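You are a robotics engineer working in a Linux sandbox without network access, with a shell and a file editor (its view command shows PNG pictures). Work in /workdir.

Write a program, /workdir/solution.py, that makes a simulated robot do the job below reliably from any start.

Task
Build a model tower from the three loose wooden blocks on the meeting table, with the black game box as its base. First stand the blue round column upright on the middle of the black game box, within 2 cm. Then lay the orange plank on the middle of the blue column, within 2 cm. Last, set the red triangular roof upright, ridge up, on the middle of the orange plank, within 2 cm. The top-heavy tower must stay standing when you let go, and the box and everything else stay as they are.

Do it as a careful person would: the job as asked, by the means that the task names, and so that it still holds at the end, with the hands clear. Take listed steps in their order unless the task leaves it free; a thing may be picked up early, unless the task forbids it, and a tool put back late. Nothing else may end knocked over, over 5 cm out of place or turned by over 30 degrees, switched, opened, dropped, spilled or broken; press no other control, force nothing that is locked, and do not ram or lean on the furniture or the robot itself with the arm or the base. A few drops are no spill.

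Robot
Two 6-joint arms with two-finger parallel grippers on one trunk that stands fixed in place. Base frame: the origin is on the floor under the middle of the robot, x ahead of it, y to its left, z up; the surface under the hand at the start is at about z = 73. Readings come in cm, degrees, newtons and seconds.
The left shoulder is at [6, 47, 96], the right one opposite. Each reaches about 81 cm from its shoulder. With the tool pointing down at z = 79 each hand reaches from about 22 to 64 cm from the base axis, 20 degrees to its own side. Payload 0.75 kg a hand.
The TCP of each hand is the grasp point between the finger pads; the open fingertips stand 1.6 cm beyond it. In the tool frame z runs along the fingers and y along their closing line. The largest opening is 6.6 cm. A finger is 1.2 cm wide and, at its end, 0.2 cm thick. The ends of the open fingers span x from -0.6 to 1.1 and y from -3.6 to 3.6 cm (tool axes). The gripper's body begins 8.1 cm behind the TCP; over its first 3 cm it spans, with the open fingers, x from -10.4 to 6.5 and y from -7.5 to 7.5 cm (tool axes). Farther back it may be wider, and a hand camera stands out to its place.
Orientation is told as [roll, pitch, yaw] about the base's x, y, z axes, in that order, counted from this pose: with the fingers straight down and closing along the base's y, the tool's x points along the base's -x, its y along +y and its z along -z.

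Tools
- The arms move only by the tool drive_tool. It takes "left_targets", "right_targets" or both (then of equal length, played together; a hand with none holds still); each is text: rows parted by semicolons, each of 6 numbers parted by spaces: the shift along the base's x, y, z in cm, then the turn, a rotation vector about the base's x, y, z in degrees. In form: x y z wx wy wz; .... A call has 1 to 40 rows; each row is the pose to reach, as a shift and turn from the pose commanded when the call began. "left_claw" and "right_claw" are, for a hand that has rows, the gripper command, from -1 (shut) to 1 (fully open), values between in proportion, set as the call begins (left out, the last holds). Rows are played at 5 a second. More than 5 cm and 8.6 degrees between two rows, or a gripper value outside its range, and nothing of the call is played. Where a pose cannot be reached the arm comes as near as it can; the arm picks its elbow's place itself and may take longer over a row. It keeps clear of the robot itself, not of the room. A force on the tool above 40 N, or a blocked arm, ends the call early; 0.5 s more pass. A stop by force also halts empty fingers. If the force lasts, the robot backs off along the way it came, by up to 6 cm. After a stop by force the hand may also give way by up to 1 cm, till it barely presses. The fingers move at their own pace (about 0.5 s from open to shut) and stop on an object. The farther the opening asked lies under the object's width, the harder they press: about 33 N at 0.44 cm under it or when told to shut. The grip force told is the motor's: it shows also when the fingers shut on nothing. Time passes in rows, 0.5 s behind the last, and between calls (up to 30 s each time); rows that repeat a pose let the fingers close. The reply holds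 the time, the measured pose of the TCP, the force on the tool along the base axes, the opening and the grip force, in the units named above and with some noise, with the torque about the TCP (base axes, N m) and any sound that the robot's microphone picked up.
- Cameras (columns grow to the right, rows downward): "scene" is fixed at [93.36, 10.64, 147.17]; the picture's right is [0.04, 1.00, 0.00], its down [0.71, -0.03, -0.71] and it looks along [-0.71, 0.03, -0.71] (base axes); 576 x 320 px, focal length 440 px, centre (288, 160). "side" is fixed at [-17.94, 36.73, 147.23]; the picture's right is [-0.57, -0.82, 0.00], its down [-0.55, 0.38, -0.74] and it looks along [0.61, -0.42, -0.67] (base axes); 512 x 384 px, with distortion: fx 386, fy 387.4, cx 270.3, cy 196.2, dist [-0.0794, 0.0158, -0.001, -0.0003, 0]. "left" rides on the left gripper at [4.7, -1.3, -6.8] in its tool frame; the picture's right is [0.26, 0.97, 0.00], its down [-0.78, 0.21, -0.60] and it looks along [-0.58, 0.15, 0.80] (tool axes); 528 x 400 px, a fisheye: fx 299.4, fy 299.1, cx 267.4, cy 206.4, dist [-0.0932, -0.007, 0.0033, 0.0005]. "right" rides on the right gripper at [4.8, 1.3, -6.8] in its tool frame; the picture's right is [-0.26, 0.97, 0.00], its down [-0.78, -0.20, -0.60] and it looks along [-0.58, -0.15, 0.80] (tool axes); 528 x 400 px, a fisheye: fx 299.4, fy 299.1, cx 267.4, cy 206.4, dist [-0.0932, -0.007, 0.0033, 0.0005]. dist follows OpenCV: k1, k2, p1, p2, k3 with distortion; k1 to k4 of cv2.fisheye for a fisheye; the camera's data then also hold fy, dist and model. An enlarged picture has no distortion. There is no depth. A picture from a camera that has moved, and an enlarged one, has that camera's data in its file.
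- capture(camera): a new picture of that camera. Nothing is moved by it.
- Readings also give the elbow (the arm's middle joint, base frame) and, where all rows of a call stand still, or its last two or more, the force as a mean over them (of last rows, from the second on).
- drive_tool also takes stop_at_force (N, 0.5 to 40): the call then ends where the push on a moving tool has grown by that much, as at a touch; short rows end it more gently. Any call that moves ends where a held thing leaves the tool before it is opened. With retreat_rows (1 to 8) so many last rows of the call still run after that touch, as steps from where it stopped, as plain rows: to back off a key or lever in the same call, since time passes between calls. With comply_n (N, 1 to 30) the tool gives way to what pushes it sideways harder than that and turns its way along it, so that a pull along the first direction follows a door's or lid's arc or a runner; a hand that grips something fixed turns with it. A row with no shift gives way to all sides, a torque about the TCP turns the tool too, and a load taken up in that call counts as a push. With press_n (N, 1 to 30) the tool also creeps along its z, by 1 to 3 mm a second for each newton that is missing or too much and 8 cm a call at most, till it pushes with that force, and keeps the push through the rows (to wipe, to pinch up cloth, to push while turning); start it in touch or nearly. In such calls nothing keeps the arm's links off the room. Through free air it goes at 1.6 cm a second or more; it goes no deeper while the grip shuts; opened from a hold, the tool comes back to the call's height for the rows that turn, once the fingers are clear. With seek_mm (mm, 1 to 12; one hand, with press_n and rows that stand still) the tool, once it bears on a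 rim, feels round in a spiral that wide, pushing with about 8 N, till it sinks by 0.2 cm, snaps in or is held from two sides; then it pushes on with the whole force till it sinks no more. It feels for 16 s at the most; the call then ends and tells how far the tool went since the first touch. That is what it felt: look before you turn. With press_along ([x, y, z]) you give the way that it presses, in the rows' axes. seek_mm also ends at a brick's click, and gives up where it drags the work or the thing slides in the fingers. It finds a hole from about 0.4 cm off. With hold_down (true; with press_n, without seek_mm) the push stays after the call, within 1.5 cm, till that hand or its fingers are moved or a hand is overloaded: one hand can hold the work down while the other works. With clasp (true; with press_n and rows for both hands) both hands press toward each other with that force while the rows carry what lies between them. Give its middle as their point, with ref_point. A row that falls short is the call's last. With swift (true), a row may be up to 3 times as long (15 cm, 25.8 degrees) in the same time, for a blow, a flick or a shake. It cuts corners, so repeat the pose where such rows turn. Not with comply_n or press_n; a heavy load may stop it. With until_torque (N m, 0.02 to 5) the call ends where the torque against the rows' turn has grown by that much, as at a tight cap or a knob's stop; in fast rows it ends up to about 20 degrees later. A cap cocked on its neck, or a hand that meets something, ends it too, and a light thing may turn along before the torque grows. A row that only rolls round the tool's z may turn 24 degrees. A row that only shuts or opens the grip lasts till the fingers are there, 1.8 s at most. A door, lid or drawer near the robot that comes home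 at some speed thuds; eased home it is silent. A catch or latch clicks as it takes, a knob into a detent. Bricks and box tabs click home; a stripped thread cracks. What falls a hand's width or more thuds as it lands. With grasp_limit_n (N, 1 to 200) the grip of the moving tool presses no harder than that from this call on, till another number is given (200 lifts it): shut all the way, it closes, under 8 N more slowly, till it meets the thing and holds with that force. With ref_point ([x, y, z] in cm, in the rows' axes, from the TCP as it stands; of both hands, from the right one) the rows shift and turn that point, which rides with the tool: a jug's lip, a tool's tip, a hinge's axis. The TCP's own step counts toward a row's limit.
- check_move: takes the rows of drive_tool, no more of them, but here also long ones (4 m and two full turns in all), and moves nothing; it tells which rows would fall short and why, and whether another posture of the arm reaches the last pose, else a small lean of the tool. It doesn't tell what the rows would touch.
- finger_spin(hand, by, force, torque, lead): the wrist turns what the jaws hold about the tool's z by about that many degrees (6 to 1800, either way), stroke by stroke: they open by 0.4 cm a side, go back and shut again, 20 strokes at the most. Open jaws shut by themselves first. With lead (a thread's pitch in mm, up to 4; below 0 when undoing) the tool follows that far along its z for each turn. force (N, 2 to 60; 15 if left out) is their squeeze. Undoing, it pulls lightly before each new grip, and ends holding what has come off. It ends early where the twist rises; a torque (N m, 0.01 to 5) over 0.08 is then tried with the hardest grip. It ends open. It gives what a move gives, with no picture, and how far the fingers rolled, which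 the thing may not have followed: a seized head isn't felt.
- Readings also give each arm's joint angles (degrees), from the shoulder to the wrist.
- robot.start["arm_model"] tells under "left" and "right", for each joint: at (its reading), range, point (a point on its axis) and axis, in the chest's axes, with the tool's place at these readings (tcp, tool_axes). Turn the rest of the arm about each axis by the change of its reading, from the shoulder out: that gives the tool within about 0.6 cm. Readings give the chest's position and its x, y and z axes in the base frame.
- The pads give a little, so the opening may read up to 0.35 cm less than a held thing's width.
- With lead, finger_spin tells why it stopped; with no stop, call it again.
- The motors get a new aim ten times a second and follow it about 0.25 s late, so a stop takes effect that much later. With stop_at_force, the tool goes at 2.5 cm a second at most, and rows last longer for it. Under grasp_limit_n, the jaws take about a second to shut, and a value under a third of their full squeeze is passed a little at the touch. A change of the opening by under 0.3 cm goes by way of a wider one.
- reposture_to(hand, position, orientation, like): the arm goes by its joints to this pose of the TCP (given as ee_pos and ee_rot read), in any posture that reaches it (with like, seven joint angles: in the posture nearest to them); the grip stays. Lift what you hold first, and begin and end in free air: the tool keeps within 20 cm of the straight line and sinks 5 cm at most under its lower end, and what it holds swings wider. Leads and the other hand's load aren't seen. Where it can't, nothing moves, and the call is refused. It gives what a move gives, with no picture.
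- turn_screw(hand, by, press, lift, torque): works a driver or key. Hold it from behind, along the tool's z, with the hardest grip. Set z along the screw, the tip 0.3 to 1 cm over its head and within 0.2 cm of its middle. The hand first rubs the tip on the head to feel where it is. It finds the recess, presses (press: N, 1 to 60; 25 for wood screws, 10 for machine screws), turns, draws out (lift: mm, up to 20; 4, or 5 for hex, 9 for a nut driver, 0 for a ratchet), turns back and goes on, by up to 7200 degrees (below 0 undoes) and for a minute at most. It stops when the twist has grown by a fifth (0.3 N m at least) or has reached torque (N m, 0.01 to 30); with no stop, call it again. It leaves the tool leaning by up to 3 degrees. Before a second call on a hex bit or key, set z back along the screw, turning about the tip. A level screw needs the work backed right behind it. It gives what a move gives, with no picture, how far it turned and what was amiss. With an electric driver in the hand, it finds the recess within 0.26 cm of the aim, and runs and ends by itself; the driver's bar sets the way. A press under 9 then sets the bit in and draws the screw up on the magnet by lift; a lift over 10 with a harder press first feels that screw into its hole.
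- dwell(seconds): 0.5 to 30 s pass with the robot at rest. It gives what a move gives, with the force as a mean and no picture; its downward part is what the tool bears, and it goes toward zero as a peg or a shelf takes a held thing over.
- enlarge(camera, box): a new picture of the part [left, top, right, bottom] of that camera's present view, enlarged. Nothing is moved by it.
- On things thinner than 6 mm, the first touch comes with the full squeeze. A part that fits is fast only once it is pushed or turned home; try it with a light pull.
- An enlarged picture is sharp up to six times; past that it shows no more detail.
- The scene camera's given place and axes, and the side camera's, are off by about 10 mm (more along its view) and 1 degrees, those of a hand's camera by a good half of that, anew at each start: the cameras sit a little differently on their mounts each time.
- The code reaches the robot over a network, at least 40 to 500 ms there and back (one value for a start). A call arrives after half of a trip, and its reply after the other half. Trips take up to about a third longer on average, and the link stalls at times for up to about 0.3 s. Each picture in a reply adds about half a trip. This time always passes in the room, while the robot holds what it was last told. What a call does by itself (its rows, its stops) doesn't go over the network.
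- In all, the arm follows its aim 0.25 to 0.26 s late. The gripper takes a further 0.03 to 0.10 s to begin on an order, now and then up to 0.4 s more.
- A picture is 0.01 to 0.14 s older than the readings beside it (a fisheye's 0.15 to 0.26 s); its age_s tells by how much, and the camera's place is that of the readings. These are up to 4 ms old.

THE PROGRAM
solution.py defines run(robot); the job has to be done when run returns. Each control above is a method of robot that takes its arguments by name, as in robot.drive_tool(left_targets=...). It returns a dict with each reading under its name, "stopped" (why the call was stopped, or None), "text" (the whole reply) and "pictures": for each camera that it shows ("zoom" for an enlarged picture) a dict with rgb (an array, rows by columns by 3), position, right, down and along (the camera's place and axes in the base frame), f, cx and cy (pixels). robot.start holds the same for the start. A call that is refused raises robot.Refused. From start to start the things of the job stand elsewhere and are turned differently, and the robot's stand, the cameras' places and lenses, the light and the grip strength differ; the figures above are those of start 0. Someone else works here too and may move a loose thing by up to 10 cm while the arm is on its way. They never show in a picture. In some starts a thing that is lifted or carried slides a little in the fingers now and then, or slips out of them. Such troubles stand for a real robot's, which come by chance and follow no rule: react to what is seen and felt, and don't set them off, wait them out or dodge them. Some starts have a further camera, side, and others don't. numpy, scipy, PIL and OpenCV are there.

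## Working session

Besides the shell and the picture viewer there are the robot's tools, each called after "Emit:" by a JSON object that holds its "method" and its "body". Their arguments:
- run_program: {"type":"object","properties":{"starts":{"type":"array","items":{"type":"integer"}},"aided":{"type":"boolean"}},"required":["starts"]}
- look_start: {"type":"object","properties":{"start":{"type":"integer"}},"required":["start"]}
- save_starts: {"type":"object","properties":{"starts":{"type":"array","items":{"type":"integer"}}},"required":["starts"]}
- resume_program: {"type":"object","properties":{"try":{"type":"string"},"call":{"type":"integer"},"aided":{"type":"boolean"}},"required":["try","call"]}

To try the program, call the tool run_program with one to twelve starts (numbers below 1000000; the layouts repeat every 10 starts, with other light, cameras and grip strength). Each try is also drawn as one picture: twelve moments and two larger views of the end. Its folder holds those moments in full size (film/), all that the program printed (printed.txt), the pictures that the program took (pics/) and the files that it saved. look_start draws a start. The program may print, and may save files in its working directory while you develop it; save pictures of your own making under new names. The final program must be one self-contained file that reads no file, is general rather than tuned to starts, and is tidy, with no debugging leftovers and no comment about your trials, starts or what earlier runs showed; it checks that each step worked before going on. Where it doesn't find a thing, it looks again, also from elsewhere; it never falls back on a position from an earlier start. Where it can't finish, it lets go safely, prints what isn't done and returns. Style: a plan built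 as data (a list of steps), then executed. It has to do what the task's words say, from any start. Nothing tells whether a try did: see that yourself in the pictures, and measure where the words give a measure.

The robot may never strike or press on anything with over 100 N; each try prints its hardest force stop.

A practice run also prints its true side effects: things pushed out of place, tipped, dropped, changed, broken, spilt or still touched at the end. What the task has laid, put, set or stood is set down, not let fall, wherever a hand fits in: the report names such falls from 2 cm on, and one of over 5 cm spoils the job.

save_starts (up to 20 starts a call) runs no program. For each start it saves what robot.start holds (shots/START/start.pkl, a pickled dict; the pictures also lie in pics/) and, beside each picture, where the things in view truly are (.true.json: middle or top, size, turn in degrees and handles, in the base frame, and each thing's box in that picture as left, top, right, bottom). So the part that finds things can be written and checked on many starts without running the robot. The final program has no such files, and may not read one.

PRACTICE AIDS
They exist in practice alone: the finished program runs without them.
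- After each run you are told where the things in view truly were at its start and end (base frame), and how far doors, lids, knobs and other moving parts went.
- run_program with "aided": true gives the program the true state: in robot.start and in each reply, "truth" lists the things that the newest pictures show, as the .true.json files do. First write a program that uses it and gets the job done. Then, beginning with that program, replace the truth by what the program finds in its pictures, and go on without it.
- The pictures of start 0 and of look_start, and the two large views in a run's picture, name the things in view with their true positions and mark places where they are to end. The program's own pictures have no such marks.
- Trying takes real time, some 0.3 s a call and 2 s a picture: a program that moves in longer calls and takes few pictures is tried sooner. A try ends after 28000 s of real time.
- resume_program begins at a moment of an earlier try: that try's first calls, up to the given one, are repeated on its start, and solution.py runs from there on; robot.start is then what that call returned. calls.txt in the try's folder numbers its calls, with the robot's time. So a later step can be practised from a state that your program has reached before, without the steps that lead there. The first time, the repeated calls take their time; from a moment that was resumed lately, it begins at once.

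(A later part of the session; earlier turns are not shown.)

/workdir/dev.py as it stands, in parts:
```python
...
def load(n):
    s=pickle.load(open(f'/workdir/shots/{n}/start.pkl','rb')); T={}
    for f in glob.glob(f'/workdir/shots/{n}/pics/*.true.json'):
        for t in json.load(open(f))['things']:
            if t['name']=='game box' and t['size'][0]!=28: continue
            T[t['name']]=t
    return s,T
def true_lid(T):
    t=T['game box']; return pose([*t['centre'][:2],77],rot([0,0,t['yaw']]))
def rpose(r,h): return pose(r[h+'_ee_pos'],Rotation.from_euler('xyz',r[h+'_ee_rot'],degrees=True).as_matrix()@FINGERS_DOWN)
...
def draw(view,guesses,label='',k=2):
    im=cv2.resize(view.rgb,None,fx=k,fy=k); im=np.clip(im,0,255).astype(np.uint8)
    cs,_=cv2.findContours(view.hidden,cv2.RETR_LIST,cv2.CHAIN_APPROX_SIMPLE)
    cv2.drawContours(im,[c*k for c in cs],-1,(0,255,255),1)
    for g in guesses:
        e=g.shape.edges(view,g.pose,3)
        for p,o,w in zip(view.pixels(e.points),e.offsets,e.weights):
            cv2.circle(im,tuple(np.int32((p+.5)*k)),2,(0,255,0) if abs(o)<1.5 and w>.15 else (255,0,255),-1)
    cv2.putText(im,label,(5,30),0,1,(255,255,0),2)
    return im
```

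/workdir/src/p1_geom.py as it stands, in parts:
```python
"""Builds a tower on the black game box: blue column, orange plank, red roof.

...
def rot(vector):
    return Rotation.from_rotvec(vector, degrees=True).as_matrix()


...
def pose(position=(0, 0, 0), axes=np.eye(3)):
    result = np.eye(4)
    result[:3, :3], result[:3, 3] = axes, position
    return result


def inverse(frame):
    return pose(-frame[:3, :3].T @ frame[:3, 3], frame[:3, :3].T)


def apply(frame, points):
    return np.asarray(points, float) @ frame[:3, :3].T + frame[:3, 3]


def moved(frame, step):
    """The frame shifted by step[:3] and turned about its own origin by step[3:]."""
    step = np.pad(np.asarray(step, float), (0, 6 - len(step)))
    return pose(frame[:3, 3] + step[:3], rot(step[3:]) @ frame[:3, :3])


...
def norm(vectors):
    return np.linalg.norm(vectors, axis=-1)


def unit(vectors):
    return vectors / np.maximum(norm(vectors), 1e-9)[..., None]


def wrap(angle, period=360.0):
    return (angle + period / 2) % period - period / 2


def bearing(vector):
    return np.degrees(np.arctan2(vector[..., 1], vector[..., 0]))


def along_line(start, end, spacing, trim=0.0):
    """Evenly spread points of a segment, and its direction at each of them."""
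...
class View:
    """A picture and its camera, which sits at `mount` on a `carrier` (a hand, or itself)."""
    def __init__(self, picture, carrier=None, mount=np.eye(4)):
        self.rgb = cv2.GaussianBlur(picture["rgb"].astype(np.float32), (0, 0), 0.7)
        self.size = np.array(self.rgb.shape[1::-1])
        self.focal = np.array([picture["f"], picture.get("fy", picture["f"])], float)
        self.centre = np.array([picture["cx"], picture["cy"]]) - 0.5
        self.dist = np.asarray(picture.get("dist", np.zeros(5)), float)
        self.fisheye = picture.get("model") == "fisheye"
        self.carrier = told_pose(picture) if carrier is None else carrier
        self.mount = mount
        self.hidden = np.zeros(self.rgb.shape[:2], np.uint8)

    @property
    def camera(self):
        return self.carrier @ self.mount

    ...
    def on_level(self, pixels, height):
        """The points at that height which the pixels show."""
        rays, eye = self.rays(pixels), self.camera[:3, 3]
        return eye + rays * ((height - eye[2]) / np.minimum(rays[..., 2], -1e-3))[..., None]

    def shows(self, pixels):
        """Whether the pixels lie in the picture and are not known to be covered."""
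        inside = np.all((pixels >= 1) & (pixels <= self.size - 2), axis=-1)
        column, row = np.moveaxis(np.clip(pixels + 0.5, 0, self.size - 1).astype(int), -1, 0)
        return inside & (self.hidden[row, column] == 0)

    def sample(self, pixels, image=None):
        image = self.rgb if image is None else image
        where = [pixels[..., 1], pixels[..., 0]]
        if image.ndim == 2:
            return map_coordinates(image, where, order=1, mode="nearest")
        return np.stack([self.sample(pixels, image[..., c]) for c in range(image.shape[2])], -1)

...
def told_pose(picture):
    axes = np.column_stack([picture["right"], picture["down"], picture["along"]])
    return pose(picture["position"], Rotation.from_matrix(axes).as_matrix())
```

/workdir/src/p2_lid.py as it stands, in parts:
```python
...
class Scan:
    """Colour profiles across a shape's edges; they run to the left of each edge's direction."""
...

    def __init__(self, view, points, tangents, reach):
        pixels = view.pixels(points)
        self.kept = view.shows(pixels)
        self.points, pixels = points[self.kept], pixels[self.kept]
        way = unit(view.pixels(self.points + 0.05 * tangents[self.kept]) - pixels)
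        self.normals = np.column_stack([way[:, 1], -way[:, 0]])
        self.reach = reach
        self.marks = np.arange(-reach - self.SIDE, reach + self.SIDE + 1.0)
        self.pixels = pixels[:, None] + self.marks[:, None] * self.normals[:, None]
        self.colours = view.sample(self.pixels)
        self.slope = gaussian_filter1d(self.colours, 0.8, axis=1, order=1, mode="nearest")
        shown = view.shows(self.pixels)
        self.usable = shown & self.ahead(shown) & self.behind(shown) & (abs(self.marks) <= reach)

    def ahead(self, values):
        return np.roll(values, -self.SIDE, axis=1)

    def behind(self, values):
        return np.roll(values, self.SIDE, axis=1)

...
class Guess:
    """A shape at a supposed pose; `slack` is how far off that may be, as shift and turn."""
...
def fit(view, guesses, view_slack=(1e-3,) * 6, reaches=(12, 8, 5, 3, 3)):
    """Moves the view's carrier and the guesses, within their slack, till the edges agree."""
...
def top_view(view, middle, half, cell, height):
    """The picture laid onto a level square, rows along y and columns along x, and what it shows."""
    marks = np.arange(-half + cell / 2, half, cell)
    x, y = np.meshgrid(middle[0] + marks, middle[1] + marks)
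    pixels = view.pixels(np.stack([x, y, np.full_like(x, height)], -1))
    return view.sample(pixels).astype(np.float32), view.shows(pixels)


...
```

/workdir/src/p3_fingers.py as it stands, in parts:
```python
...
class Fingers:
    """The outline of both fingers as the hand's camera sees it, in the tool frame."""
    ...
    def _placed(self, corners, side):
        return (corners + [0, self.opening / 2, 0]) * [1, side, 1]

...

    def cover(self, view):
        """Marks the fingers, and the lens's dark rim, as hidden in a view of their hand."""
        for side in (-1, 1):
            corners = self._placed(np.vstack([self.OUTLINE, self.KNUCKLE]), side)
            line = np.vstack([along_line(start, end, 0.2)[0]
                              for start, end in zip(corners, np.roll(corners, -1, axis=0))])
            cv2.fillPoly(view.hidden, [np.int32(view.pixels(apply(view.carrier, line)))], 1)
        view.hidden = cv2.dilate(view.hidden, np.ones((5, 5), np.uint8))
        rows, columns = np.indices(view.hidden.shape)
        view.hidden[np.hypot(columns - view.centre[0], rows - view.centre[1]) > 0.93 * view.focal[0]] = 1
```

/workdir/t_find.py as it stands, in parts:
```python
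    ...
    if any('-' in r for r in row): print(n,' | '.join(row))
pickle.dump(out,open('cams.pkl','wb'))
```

View /workdir/view/a.png

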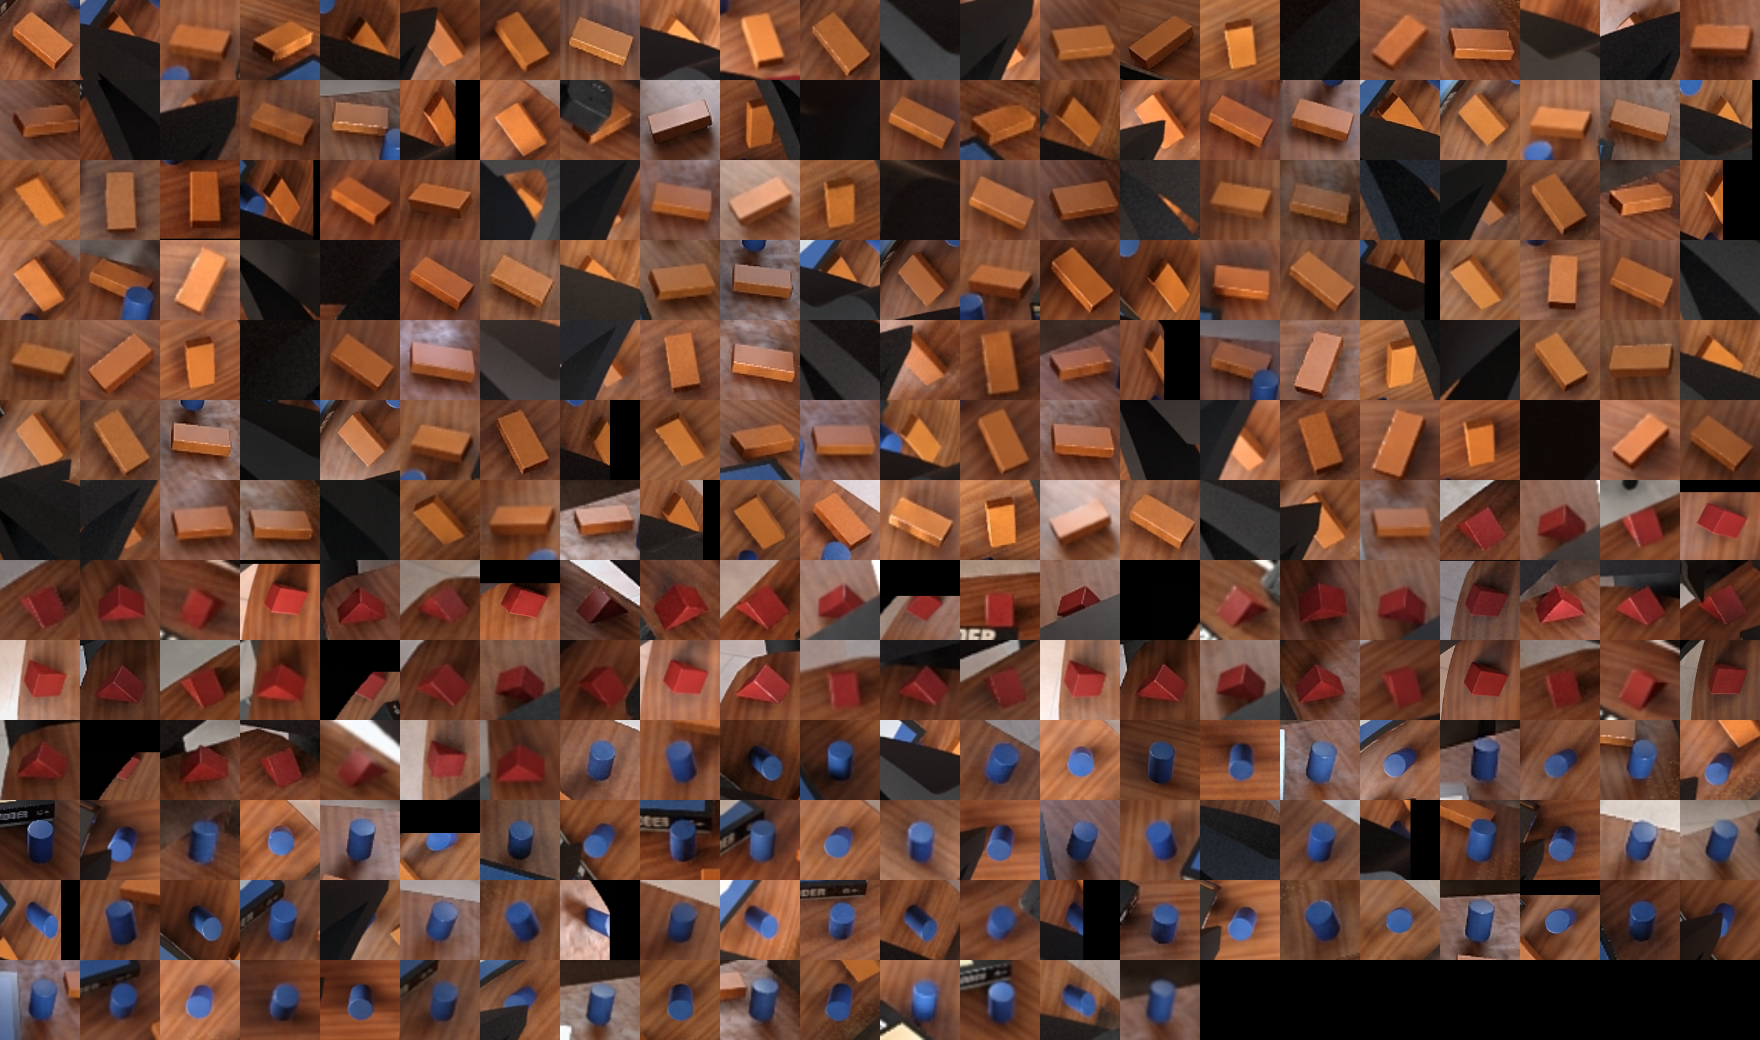

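```bash
cd /workdir; cat > src/p4_blocks.py <<'E'
# ---------------------------------------------------------------- the blocks

class Block:
    """A convex block. Its frame lies in the middle of its foot, with z up and y across its width."""

    ROUNDING = 0.1

    def __init__(self, name, corners, hues, grip_height, tumbles):
        self.name, self.hues, self.grip_height = name, hues, grip_height
        self.corners = np.array(corners, float)
        self.width, self.height = np.ptp(self.corners[:, 1]), self.corners[:, 2].max()
        self.middle = self.corners.mean(0)
        self.round = len(self.corners) > 8
        self.rests = [rot(turn) for turn in [(0, 0, 0), *tumbles]]
        hull = ConvexHull(self.corners)
        self.planes = np.unique(hull.equations.round(6), axis=0)
        borders = [(*self.corners[np.intersect1d(hull.simplices[one], hull.simplices[other])],
                    hull.equations[one, :3], hull.equations[other, :3])
                   for one, others in enumerate(hull.neighbors) for other in others
                   if one < other and hull.equations[one, :3] @ hull.equations[other, :3] < 0.999]
        rows = [(point, tangent, first, second) for start, end, first, second in borders
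                for point, tangent in zip(*along_line(start, end, 0.25, min(0.2, norm(end - start) / 4)))]
        points, self.tangents, self.first, self.second = (np.array(column) for column in zip(*rows))
        self.flatness = np.sum(self.first * self.second, -1)
        self.cores = points - self.ROUNDING * (self.first + self.second) / (1 + self.flatness[:, None])

    def resting(self, rest, spot, yaw):
        """The pose in which it lies on one of its faces with its middle over a spot of a surface."""
        axes = rot([0, 0, yaw]) @ self.rests[rest]
        middle, bottom = axes @ self.middle, (self.corners @ axes[2]).min()
        return pose(np.asarray(spot) - [middle[0], middle[1], bottom], axes)

    def paint(self, colours):
        """How much the colours look like this block's, from 0 to 1."""
        red, green, blue = np.moveaxis(colours, -1, 0)
        hue = np.degrees(np.arctan2(3 ** 0.5 * (green - blue), 2 * red - green - blue))
        middle, spread, fade = self.hues
        rich = np.ptp(colours, axis=-1) / (colours.max(-1) + 20)
        return np.clip(1 - (abs(wrap(hue - middle)) - spread) / fade, 0, 1) * np.clip(rich / 0.15 - 0.7, 0, 1)

    def covers(self, frame, eye, points, margin=0.25):
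        """Which of the points it hides from the eye."""
        to_local = inverse(frame)
        start = self.planes[:, :3] @ apply(to_local, eye) + self.planes[:, 3] - margin
        end = apply(to_local, points) @ self.planes[:, :3].T + self.planes[:, 3] - margin
        crossing = start / np.where(abs(start - end) < 1e-9, 1e-9, start - end)
        enters = np.where(start > 0, np.where(end < 0, crossing, 2), 0).max(-1)
        leaves = np.where((start <= 0) & (end > 0), crossing, 1).min(-1)
        return enters < leaves

    def outline(self, frame, eye):
        """Points on its visible edges, their directions, and which of them bound its silhouette."""
        sight = unit(self.cores - apply(inverse(frame), eye))
        first, second = np.sum(self.first * sight, -1) < 0, np.sum(self.second * sight, -1) < 0
        rim = first != second
        shown = rim | (first & second & (self.flatness < 0.8))
        across = unit(np.cross(self.tangents, sight))
        sense = np.sign(np.sum(across * (self.first + self.second), -1))[:, None]
        bulge = np.where(rim[:, None], across * sense, unit(self.first + self.second))
        return (apply(frame, (self.cores + self.ROUNDING * bulge)[shown]),
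                (self.tangents * sense)[shown] @ frame[:3, :3].T, rim[shown])

    def edges(self, view, frame, reach):
        points, tangents, rim = self.outline(frame, view.camera[:3, 3])
        scan = Scan(view, points, tangents, reach, self)
        rim = rim[scan.kept, None]
        likeness = self._likeness(scan.behind(scan.colours), scan.ahead(scan.colours), rim)
        return scan.best(norm(scan.slope), likeness)

    def _likeness(self, inner, outer, rim):
        step = norm(inner - outer) / (0.5 * norm(inner + outer) + 40)
        beyond = self.paint(outer)
        return (self.paint(inner) * np.where(rim, 1 - 0.5 * beyond, 0.5 * beyond)
                * np.clip(step / 0.15 - 0.2, 0, 1))

    def search(self, view, frames, radius, count=3):
        """The best few of the poses, each slid across the view by up to `radius` to fit its edges."""
        eye = view.camera[:3, 3]
        grid = np.arange(-radius, radius + 0.01, 0.35)
        slides = np.stack(np.meshgrid(grid, grid), -1).reshape(-1, 2)
        slides = slides[norm(slides) <= radius + 0.01]
        results = []
        for frame in frames:
            points, tangents, rim = (part[::3] for part in self.outline(frame, eye))
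            middle = apply(frame, self.middle)
            pixel, scale = view.pixels(middle), view.focal[0] / norm(middle - eye)
            pixels = view.pixels(points)
            way = unit(view.pixels(points + 0.05 * tangents) - pixels)
            outward = np.column_stack([way[:, 1], -way[:, 0]]) * max(1.5, 0.3 * scale)
            pixels = pixels + scale * slides[:, None]
            likeness = self._likeness(view.sample(pixels - outward), view.sample(pixels + outward), rim)
            shown = view.shows(pixels, points) & view.shows(pixels + outward, points)
            scores = np.sum(likeness * shown, -1) / (shown.sum(-1) + 0.2 * len(points))
            best = np.argmax(scores)
            results.append((scores[best], frame, pixel + scale * slides[best]))
        return [(frame, pixel) for _, frame, pixel in sorted(results, key=lambda result: -result[0])[:count]]


COLUMN = Block("blue column",
               [(1.8 * np.cos(a), 1.8 * np.sin(a), z) for a in np.arange(32) * np.pi / 16 for z in (0, 5)],
               hues=(-140, 15, 15), grip_height=2.6, tumbles=[(0, 90, 0)])
PLANK = Block("orange plank", [(x, y, z) for x in (-4, 4) for y in (-2, 2) for z in (0, 2)],
              hues=(26, 10, 8), grip_height=1.1, tumbles=[(90, 0, 0), (0, 90, 0)])
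ROOF = Block("red roof", [(x, y, z) for x, z in ((-3.5, 0), (3.5, 0), (0, 3.5)) for y in (-2, 2)],
             hues=(-3, 9, 8), grip_height=1.2, tumbles=[(0, 135, 0), (90, 0, 0)])
ON_A_SURFACE = (1.5, 1.5, 1e-3, 1e-3, 1e-3, 20)


def colour_peaks(view, block, middle, half, level, count, cell=0.5):
    """Spots of a level where a patch of the block's size and colour stands out."""
    image, shown = top_view(view, middle, half, cell, level + block.middle[2])
    value = np.float32(block.paint(image) * np.log(1 + np.ptp(image, axis=-1) / 30))
    weight = np.float32(shown)

    def mean_within(radius):
        return (cv2.GaussianBlur(value * weight, (0, 0), radius / cell)
                / (cv2.GaussianBlur(weight, (0, 0), radius / cell) + 1e-3))

    size = round(9 / cell) | 1
    core = mean_within(0.8) * weight
    lift = cv2.GaussianBlur(cv2.morphologyEx(core, cv2.MORPH_TOPHAT, np.ones((size, size))), (0, 0), 1 / cell)
    lift = np.minimum(lift, 2 * (core - mean_within(4)))
    rows, columns = np.nonzero((lift == cv2.dilate(lift, np.ones((11, 11)))) & (lift > 0.05))
    order = np.argsort(-lift[rows, columns])[:count]
    return [np.r_[np.array(middle[:2]) - half + cell * (np.array([columns[i], rows[i]]) + 0.5), level] for i in order]


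def fit_block_near(view, block, spot, rests, view_slack, radius=2.0):
    """The best fit of the block resting near a spot, as (guess, corrected carrier)."""
    told, best = view.carrier, None
    for rest in rests:
        period = 360 if block is ROOF and rest else 180
        yaws = [0] if block.round and not rest else range(0, period, 12)
        for frame, pixel in block.search(view, [block.resting(rest, spot, yaw) for yaw in yaws], radius):
            middle = apply(frame, block.middle)
            guess = Guess(block, moved(frame, view.on_level(pixel, middle[2]) - middle), ON_A_SURFACE)
            scale = view.focal[0] / norm(middle - view.camera[:3, 3])
            fit(view, [guess], view_slack, narrowing(0.7 * scale))
            if best is None or guess.support > best[0].support + (0.05 if rest else 0):
                best = guess, view.carrier
            view.carrier = told
    return best


def narrowing(reach):
    """Search ranges in pixels for the rounds of a fit."""
    return tuple(np.geomspace(max(reach, 4), 3, 5).round().astype(int)) + (3,)


E
python3 - <<'E'
s=open('/workdir/src/p1_geom.py').read()
s=s.replace('''        self.hidden = np.zeros(self.rgb.shape[:2], np.uint8)
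''','''        self.dark_rim = np.zeros(self.rgb.shape[:2], bool)
        if self.fisheye:
            rows, columns = np.indices(self.dark_rim.shape)
            self.dark_rim = np.hypot(columns - self.centre[0], rows - self.centre[1]) > 0.93 * self.focal[0]
        self.fingers = np.zeros_like(self.dark_rim)     # pixels that show the camera's own fingers
        self.opening = 0.0                              # their gap, in which they hide nothing
        self.screens = []                               # guesses of blocks that may hide others
''')
a=s.index("    def shows(self"); b=s.index("    def sample(self")
s=s[:a]+'''    def shows(self, pixels, points=None):
        """Whether the pixels, which are to show these points, lie in the picture and are not covered."""
        inside = np.all((pixels >= 1) & (pixels <= self.size - 2), axis=-1)
        column, row = np.moveaxis(np.clip(pixels + 0.5, 0, self.size - 1).astype(int), -1, 0)
        covered = self.fingers[row, column]
        if points is not None:
            covered = covered & (abs(apply(inverse(self.carrier), points)[..., 1]) > self.opening / 2 + 0.4)
        return inside & ~covered & ~self.dark_rim[row, column]

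'''+s[b:]
open('/workdir/src/p1_geom.py','w').write(s)
s=open('/workdir/src/p2_lid.py').read()
s=s.replace('''    def __init__(self, view, points, tangents, reach):
        pixels = view.pixels(points)
        self.kept = view.shows(pixels)
''','''    def __init__(self, view, points, tangents, reach, shape=None):
        pixels = view.pixels(points)
        self.kept = view.shows(pixels, points)
        for screen in view.screens:
            if screen.shape is not shape:
                self.kept &= ~screen.shape.covers(screen.pose, view.camera[:3, 3], points)
''').replace("shown = view.shows(self.pixels)","shown = view.shows(self.pixels, self.points[:, None])")
open('/workdir/src/p2_lid.py','w').write(s)
s=open('/workdir/src/p3_fingers.py').read()
a=s.index("    def cover(self")
s=s[:a]+'''    def cover(self, view):
        """Marks the fingers in a view of their own hand."""
        mask = np.zeros(view.fingers.shape, np.uint8)
        for side in (-1, 1):
            corners = self._placed(np.vstack([self.OUTLINE, self.KNUCKLE]), side)
            line = np.vstack([along_line(start, end, 0.2)[0]
                              for start, end in zip(corners, np.roll(corners, -1, axis=0))])
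            cv2.fillPoly(mask, [np.int32(view.pixels(apply(view.carrier, line)))], 1)
        view.fingers, view.opening = cv2.dilate(mask, np.ones((5, 5))) > 0, self.opening


def fit_mount(picture, told_mount, opening):
    """Where a hand's camera truly sits, judged by the fingers in its picture, and how sure that is."""
    view, fits = View(picture), []
    for start in np.vstack([np.zeros(3), 0.45 * np.eye(3), -0.45 * np.eye(3)]):
        view.carrier, guess = moved(told_mount, start), Guess(Fingers(opening), np.eye(4))
        fit(view, [guess], (0.6, 0.6, 0.6, 0.4, 0.4, 0.4), (30, 20, 12, 8, 5, 3, 3))
        fits.append((view.carrier, guess.support))
    return max(fits, key=lambda result: result[1])


'''
open('/workdir/src/p3_fingers.py','w').write(s)
s=open('/workdir/dev.py').read()
s=s.replace("cv2.findContours(view.hidden,","cv2.findContours(np.uint8(view.fingers),")
s+='''
BL={'toy column':COLUMN,'toy plank':PLANK,'toy roof':ROOF}
def true_block(t): return pose([*t['centre'][:2],t['foot_top_z'][0]],rot([0,0,t['yaw']]))
def start_view(s,c):
    p=s['pictures'][c]
    if c in('left','right'):
        Tr=rpose(s,c); M,sup=fit_mount(p,inverse(Tr)@told_pose(p),6.61)
        v=View(p,Tr,M); Fingers(6.61).cover(v); return v
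    return View(p)
'''
open('/workdir/dev.py','w').write(s)
E
cat > t_blk.py <<'E'
from dev import *
import time
cams=pickle.load(open('cams.pkl','rb'))
R=[];bad=[];wr=[]
t0=time.time()
for (n,c),C in cams.items():
    if n>=20: continue
    s,T=load(n); v=start_view(s,c); v.carrier=C@inverse(v.mount)
    for k,b in BL.items():
        if k not in T: continue
        tb=true_block(T[k]); g0=Guess(b,tb,ON_A_SURFACE)
        pts=b.outline(tb,v.camera[:3,3])[0]; vis=v.shows(v.pixels(pts),pts).mean()
        P=colour_peaks(v,b,(45,0),45,73,5)
        res=[fit_block_near(v,b,p,[0],(1e-3,)*6)[0] for p in P]
        d=[norm((g.pose-tb)[:2,3]) for g in res]
        good=[i for i in range(len(d)) if d[i]<1.2]
        wrong=max([g.support for g,dd in zip(res,d) if dd>3 and g.found>25],default=0)
        def crop(g,lab):
            u=np.int32(v.pixels(apply(g.pose,b.middle))*3)+300; im=np.pad(draw(v,[g],k=3),((300,300),(300,300),(0,0)))
            im=im[u[1]-120:u[1]+120,u[0]-120:u[0]+120].copy(); cv2.putText(im,lab,(2,16),0,.6,(255,255,0),2); return im
        if wrong>0.6: wr.append(crop([g for g in res if g.support==wrong][0],f'W{n}{c} {k[4:7]} {wrong:.2f}'))
        if vis>0.8:
            i=good[0] if good else -1
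            R.append((k,n,c,i,res[i].support if good else 0,d[i] if good else 9,abs(wrap(bearing(res[i].pose[:3,0])-T[k]['yaw'],180)) if good and not b.round else 0,wrong))
            if not good or res[i].support<0.6 or d[i]>0.6: bad.append(crop(res[i] if good else g0,f'{n}{c} {i} {R[-1][4]:.2f} {R[-1][5]:.1f}'))
print(time.time()-t0)
for k in BL:
    r=[x for x in R if x[0]==k]
    print(k,len(r),'rank',np.bincount([x[3]+1 for x in r]),'sup',np.percentile([x[4] for x in r],[5,25,50,90]),'err',np.percentile([x[5] for x in r],[50,90]),'yaw',np.percentile([x[6] for x in r],[50,90,100]),'wrong',np.percentile([x[7] for x in r],[50,90,100]))
grid((bad+wr)[:48],8,240)
E
python3 t_blk.py
```

```text
67.81171870231628
toy column 63 rank [ 1 14 30 17  1] sup [0.65 0.76 0.85 0.9 ] err [0.21 0.55] yaw [0. 0. 0.] wrong [0.36 0.5  0.63]
toy plank 49 rank [36  3  1  0  5  4] sup [0.   0.   0.   0.95] err [9. 9.] yaw [0.   0.91 2.  ] wrong [0.5  0.61 0.8 ]
toy roof 50 rank [ 0 49  1] sup [0.59 0.71 0.77 0.94] err [0.21 0.59] yaw [ 0.78  2.82 69.03] wrong [0.25 0.47 0.54]
```

View /workdir/view/a.png

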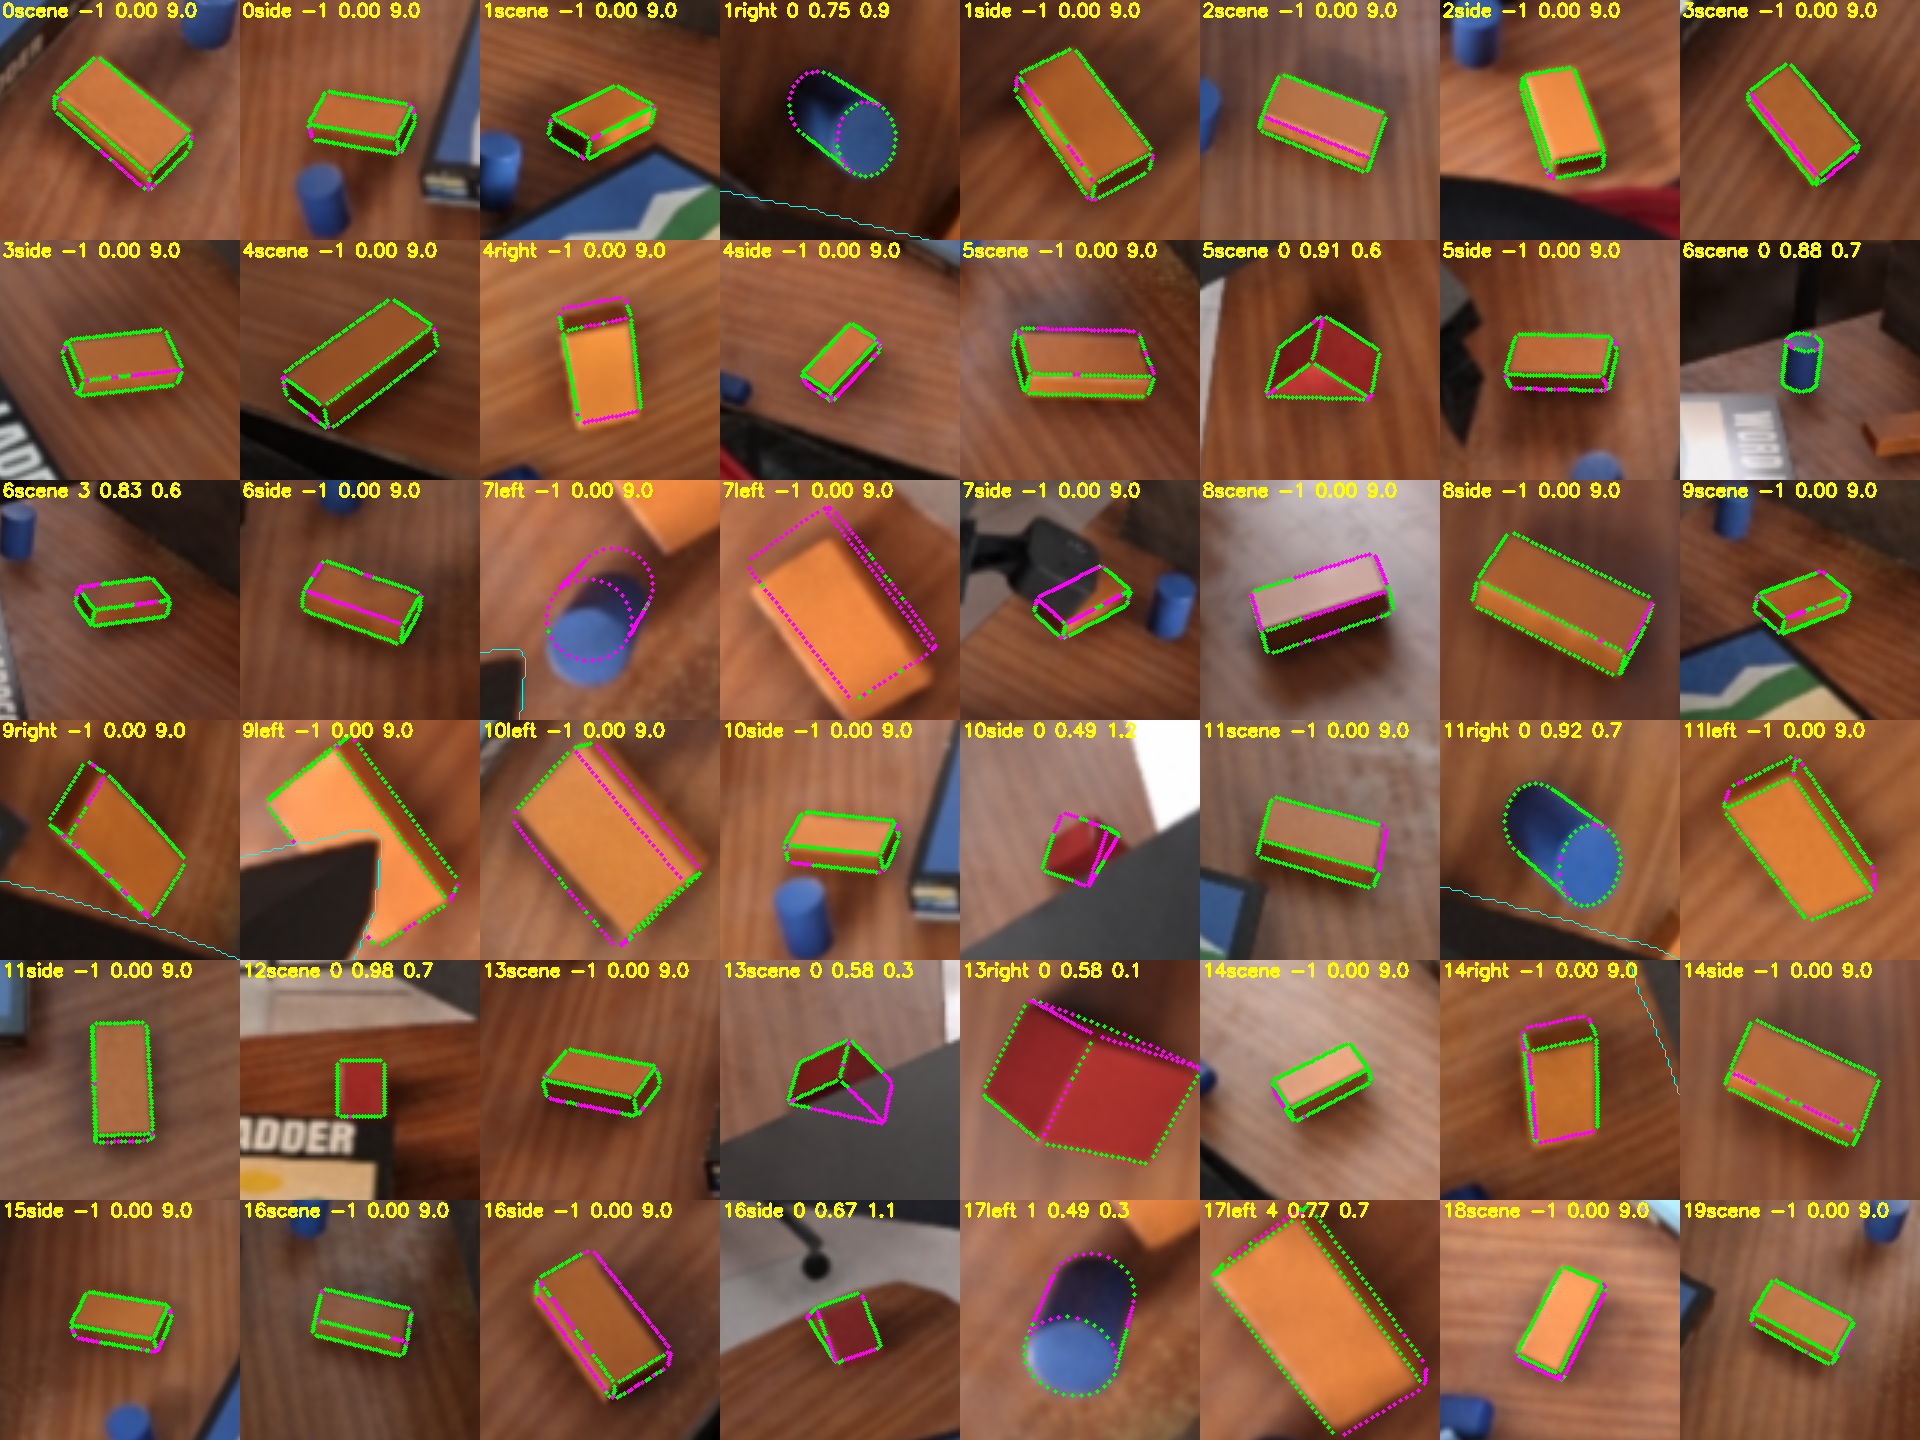

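```bash
cd /workdir; python3 - <<'E'
s=open('/workdir/src/p4_blocks.py').read()
a=s.index("def colour_peaks"); b=s.index("def fit_block_near")
s=s[:a]+'''def colour_peaks(view, block, middle, half, level, count, cell=0.5):
    """Spots of a level where a patch of the block's size and colour stands out all round."""
    image, shown = top_view(view, middle, half, cell, level + 0.7 * block.height)
    value = np.float32(block.paint(image) * np.log(1 + np.ptp(image, axis=-1) / 30))
    weight = cv2.GaussianBlur(np.float32(shown), (0, 0), 0.7 / cell)
    core = cv2.GaussianBlur(value * shown, (0, 0), 0.7 / cell) / (weight + 1e-3)
    angles = np.arange(12) * np.pi / 6
    ring = [np.roll(np.where(weight > 0.3, core, np.nan), np.round(shift).astype(int), (0, 1))
            for shift in 5.5 / cell * np.column_stack([np.cos(angles), np.sin(angles)])]
    lift = np.sort(np.nan_to_num(core - np.array(ring), nan=0.1), axis=0)[1:6].mean(0) * (weight > 0.5)
    lift = cv2.GaussianBlur(np.float32(lift), (0, 0), 0.8 / cell)
    rows, columns = np.nonzero((lift == cv2.dilate(lift, np.ones((11, 11)))) & (lift > 0.04))
    spots = np.array(middle[:2]) - half + cell * (np.column_stack([columns, rows]) + 0.5)
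    return [np.r_[spots[index], level] for index in np.argsort(-lift[rows, columns])[:count]]


'''+s[b:]
s=s.replace('''ON_A_SURFACE =''','''BOX = Block("black game box", [(x, y, z) for x in (-14, 14) for y in (-9.5, 9.5) for z in (-4, 0)],
            hues=None, grip_height=None, tumbles=[])
ON_A_SURFACE =''')
open('/workdir/src/p4_blocks.py','w').write(s)
s=open('/workdir/src/p2_lid.py').read()
s=s.replace('''    pixels = view.pixels(np.stack([x, y, np.full_like(x, height)], -1))
    return view.sample(pixels).astype(np.float32), view.shows(pixels)''','''    points = np.stack([x, y, np.full_like(x, height)], -1)
    pixels = view.pixels(points)
    return view.sample(pixels).astype(np.float32), view.shows(pixels, points) & view.sees(points)''')
s=s.replace('''        self.kept = view.shows(pixels, points)
        for screen in view.screens:
            if screen.shape is not shape:
                self.kept &= ~screen.shape.covers(screen.pose, view.camera[:3, 3], points)
''','''        self.kept = view.shows(pixels, points) & view.sees(points, shape)
''')
open('/workdir/src/p2_lid.py','w').write(s)
s=open('/workdir/src/p1_geom.py').read()
s=s.replace('''    def sample(self''','''    def sees(self, points, shape=None):
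        """Whether no known thing, other than their own shape, stands before the points."""
        clear = np.ones(points.shape[:-1], bool)
        for screen in self.screens:
            if screen.shape is not shape:
                clear &= ~screen.shape.covers(screen.pose, self.camera[:3, 3], points)
        return clear

    def sample(self''')
open('/workdir/src/p1_geom.py','w').write(s)
s=open('/workdir/t_blk.py').read()
s=s.replace("v.carrier=C@inverse(v.mount)","v.carrier=C@inverse(v.mount); v.screens=[Guess(BOX,true_lid(T))]").replace("wrong>0.6","wrong>0.55").replace("d[i]>0.6","d[i]>1").replace("73,5)","73,6)")
open('/workdir/t_blk.py','w').write(s)
E
python3 t_blk.py
```

```text
92.20886540412903
toy column 63 rank [ 1 60  2] sup [0.64 0.75 0.85 0.9 ] err [0.21 0.56] yaw [0. 0. 0.] wrong [0.   0.45 0.61]
toy plank 49 rank [ 4 22  7  9  3  2  2] sup [0.   0.83 0.91 0.99] err [0.24 0.64] yaw [0.56 1.64 2.17] wrong [0.51 0.64 0.74]
toy roof 50 rank [ 0 50] sup [0.59 0.7  0.77 0.94] err [0.2  0.43] yaw [ 0.74  2.6  15.6 ] wrong [0.25 0.47 0.8 ]
```

View /workdir/view/a.png

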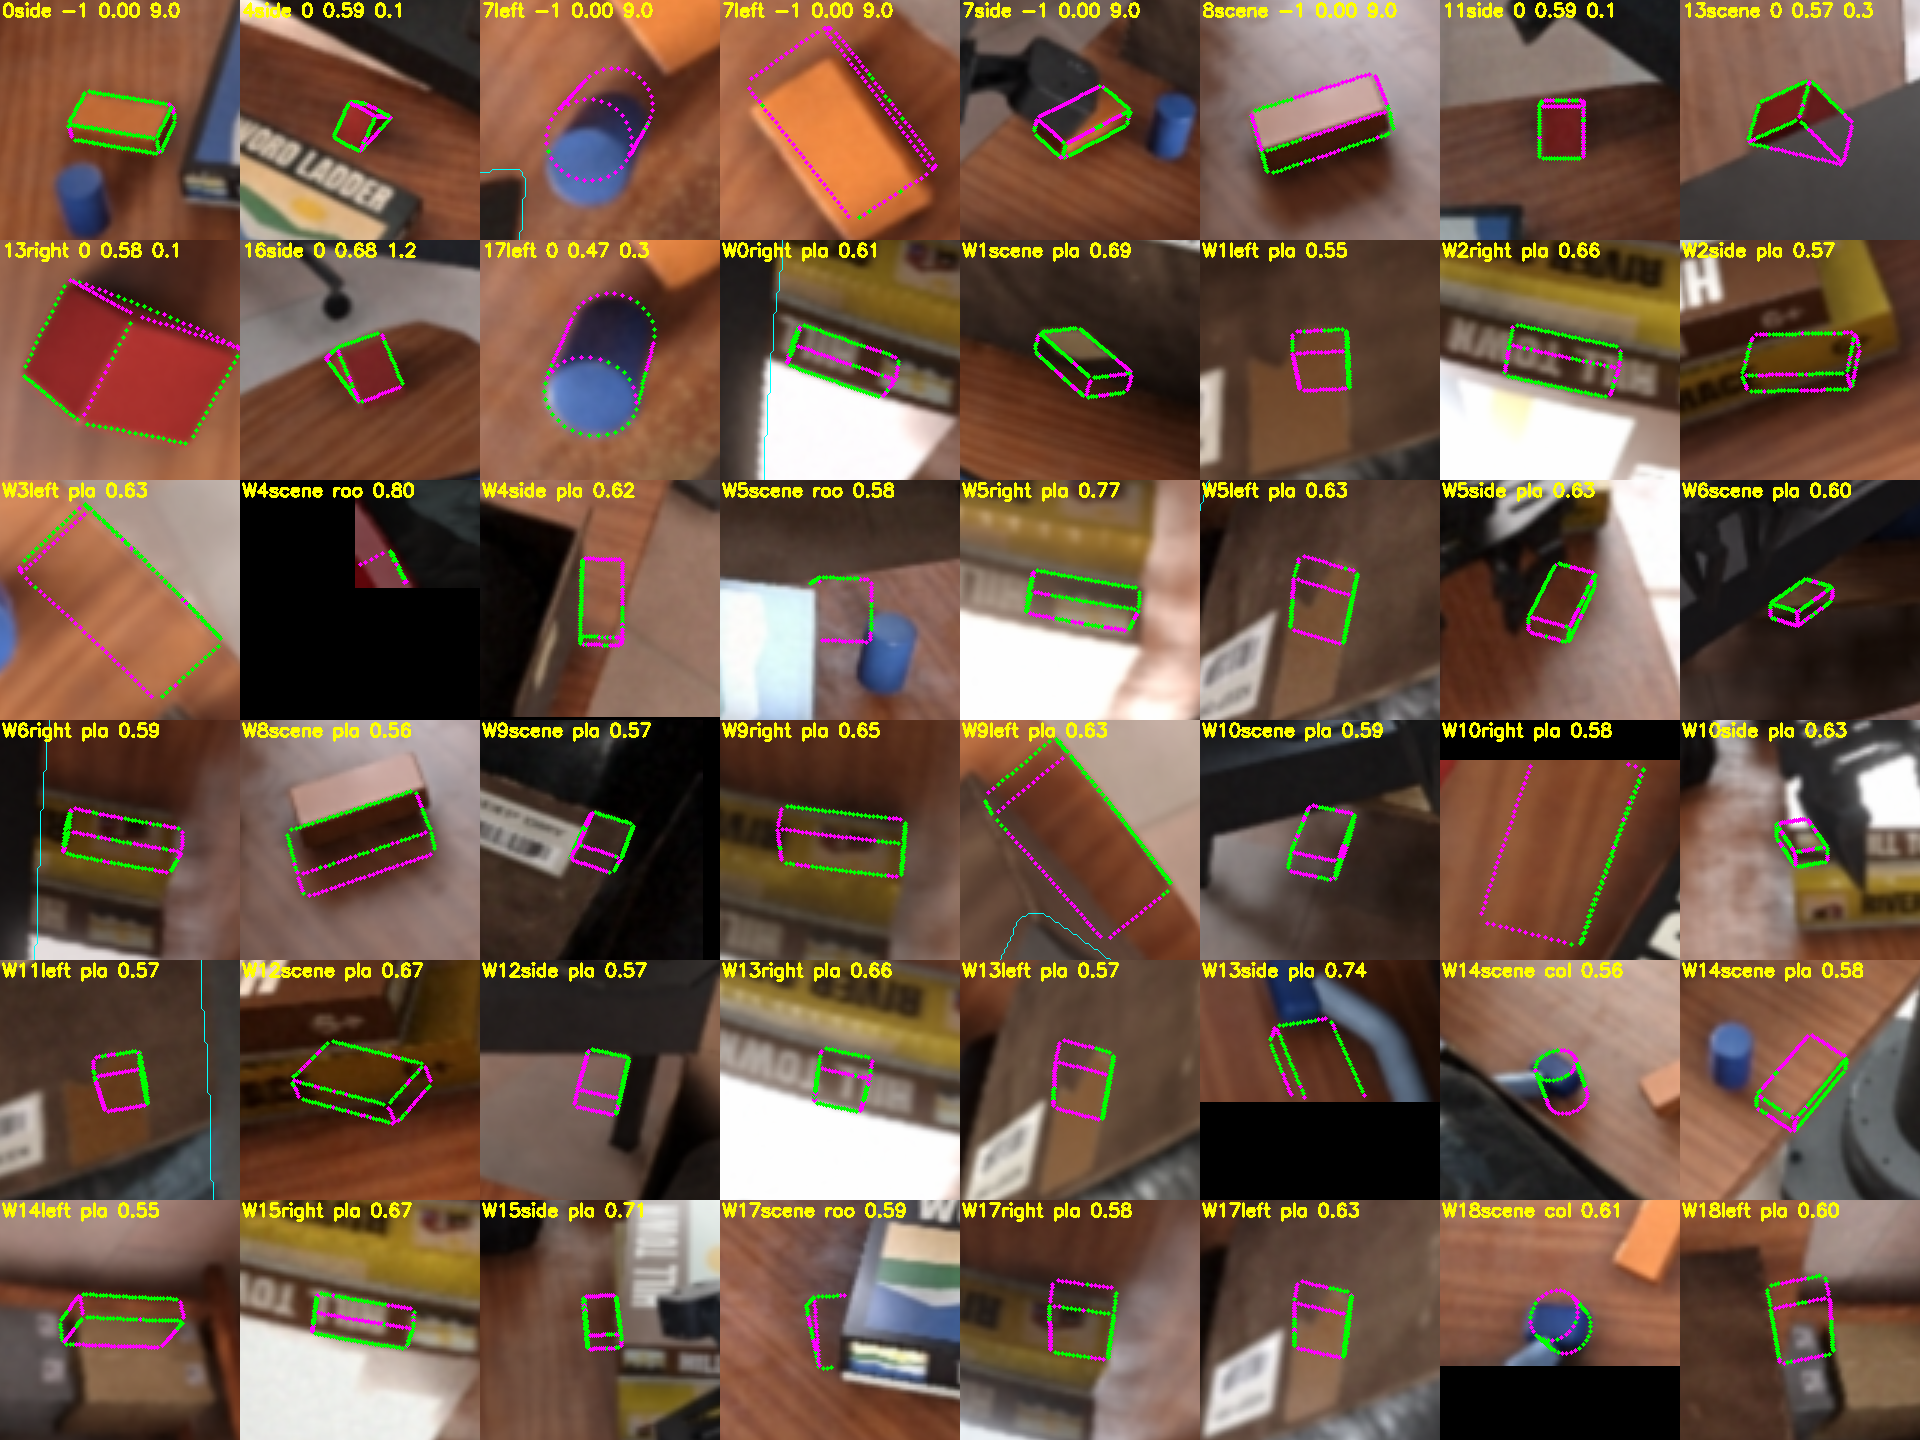

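```bash
cd /workdir; python3 - <<'E'
s=open('/workdir/src/p4_blocks.py').read()
s=s.replace('''    def search(self''','''    def looks(self, view, frame):
        """How much of it would show at this pose, how well that is painted, and how it stands out."""
        eye = view.camera[:3, 3]
        points, _, rim = self.outline(frame, eye)
        middle = apply(frame, self.middle)

        def colours_at(scale):
            spots = middle + scale * (points[rim] - middle)
            pixels = view.pixels(spots)
            return view.sample(pixels), view.shows(pixels, spots) & view.sees(spots, self)

        inner, shown = (np.concatenate(part) for part in zip(*map(colours_at, (0.2, 0.45, 0.7))))
        outer, around = colours_at(1.35)
        if shown.sum() < 10 or around.sum() < 10:
            return 0.0, 0.0, 0.0
        paint = self.paint(inner[shown])
        glow = np.percentile(paint * inner[shown].max(-1), 70)
        rival = np.percentile((self.paint(outer) * outer.max(-1))[around], 60)
        return shown.mean(), paint.mean(), glow / (rival + 60)

    def search(self''')
open('/workdir/src/p4_blocks.py','w').write(s)
E
cat > t_blk2.py <<'E'
from dev import *
cams=pickle.load(open('cams.pkl','rb'))
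R=[]
for (n,c),C in cams.items():
    s,T=load(n); v=start_view(s,c); v.carrier=C@inverse(v.mount); v.screens=[Guess(BOX,true_lid(T))]
    for k,b in BL.items():
        if k not in T: continue
        tb=true_block(T[k])
        for i,p in enumerate(colour_peaks(v,b,(45,0),45,73,8 if b is PLANK else 3)):
            g=fit_block_near(v,b,p,[0],(1e-3,)*6)[0]
            e=b.edges(v,g.pose,3)
            if len(e.weights)<5: continue
            q=np.mean(e.weights*(abs(e.offsets)<1.5))
            top=apply(g.pose,[[x,y,b.height] for x in np.linspace(-3.3,3.3,9) for y in np.linspace(-1.3,1.3,5)]); col=v.sample(v.pixels(top)); m=np.median(col,0)
            R.append((k,n,c,i,norm((g.pose-tb)[:2,3]),g.support,q,*b.looks(v,g.pose),np.percentile(norm(col-m),80)/(norm(m)+30),m.max(),g.pose[0,3],g.pose[1,3]))
pickle.dump(R,open('cand.pkl','wb'))
E
python3 t_blk2.py; cat > t_blk3.py <<'E'
from dev import *
R=pickle.load(open('cand.pkl','rb'))
for k in BL:
    A=np.array([r[3:] for r in R if r[0]==k]); good=A[:,1]<1.5; bad=(A[:,1]>4)&(A[:,2]>.45)
    print(k,good.sum(),bad.sum(),'cols: rank d sup q vis paint glow rough bright')
    print(np.percentile(A[good],[2,10,50,90],axis=0)[:,:9]); print(np.percentile(A[bad],[10,50,90,98,100],axis=0)[:,:9])
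    sc=A[:,2]*np.sqrt(A[:,4])*np.clip(A[:,5]/.8,0,1)*np.clip((A[:,6]-.6)/.35,0,1)
    print(np.percentile(sc[good],[2,5,10,25,50]),np.sort(sc[A[:,1]>4])[::-1][:20])
E
python3 t_blk3.py
```

```text
toy column 136 31 cols: rank d sup q vis paint glow rough bright
[[  0.     0.05   0.64   0.54   0.38   0.86   1.42   0.19  41.73]
 [  0.     0.1    0.71   0.61   1.     0.95   1.84   0.26  67.9 ]
 [  0.     0.23   0.85   0.74   1.     0.99   2.4    0.45  97.01]
 [  0.     0.5    0.9    0.82   1.     1.     2.94   0.59 132.41]]
[[  0.    36.44   0.47   0.35   0.2    0.62   1.     0.31  47.65]
 [  1.    41.1    0.51   0.43   1.     0.91   1.6    0.42  84.85]
 [  1.    45.71   0.63   0.53   1.     1.     2.25   0.66 126.91]
 [  2.    54.54   0.69   0.63   1.     1.     2.32   0.95 142.37]
 [  2.    64.69   0.72   0.68   1.     1.     2.4    1.02 144.03]]
[0.42 0.62 0.68 0.75 0.84] [0.62 0.61 0.58 0.55 0.55 0.55 0.54 0.52 0.52 0.51 0.51 0.49 0.49 0.48 0.48 0.47 0.46 0.46 0.44 0.44]
toy plank 112 317 cols: rank d sup q vis paint glow rough bright
[[  0.     0.02   0.61   0.28   0.45   0.83   0.94   0.01 133.94]
 [  0.     0.08   0.74   0.35   0.85   0.99   0.98   0.02 159.51]
 [  1.     0.24   0.91   0.43   1.     1.     1.07   0.03 178.92]
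 [  3.     0.53   0.99   0.51   1.     1.     1.31   0.09 226.41]]
[[  0.    19.51   0.47   0.19   0.91   0.79   0.61   0.06  66.39]
 [  3.    44.41   0.53   0.29   1.     0.98   0.76   0.18 103.6 ]
 [  6.4   61.95   0.66   0.39   1.     1.     1.     0.48 144.6 ]
 [  7.    67.36   0.73   0.47   1.     1.     1.38   0.62 177.76]
 [  7.    86.94   0.9    0.55   1.     1.     2.09   1.19 240.64]]
[0.43 0.55 0.69 0.8  0.89] [0.72 0.63 0.63 0.58 0.58 0.57 0.57 0.57 0.57 0.57 0.56 0.56 0.56 0.55 0.55 0.55 0.55 0.54 0.54 0.53]
toy roof 111 13 cols: rank d sup q vis paint glow rough bright
[[  0.     0.04   0.57   0.38   0.12   0.95   1.7    0.11  75.91]
 [  0.     0.06   0.64   0.46   0.95   1.     1.79   0.13  89.02]
 [  0.     0.2    0.79   0.56   1.     1.     2.23   0.24 120.57]
 [  0.     0.5    0.92   0.67   1.     1.     2.79   0.55 156.39]]
[[  1.    34.91   0.47   0.2    0.38   0.15   0.14   0.14  51.8 ]
 [  1.    49.88   0.54   0.29   1.     0.53   0.9    0.44  95.22]
 [  2.    67.9    0.61   0.41   1.     0.96   1.59   0.7  134.62]
 [  2.    70.16   0.75   0.5    1.     1.     2.     1.44 164.2 ]
 [  2.    70.67   0.8    0.52   1.     1.     2.1    1.66 173.23]]
[0.24 0.49 0.59 0.68 0.77] [0.53 0.5  0.43 0.42 0.4  0.39 0.38 0.38 0.37 0.36 0.36 0.36 0.36 0.34 0.32 0.3  0.28 0.27 0.26 0.26]
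```

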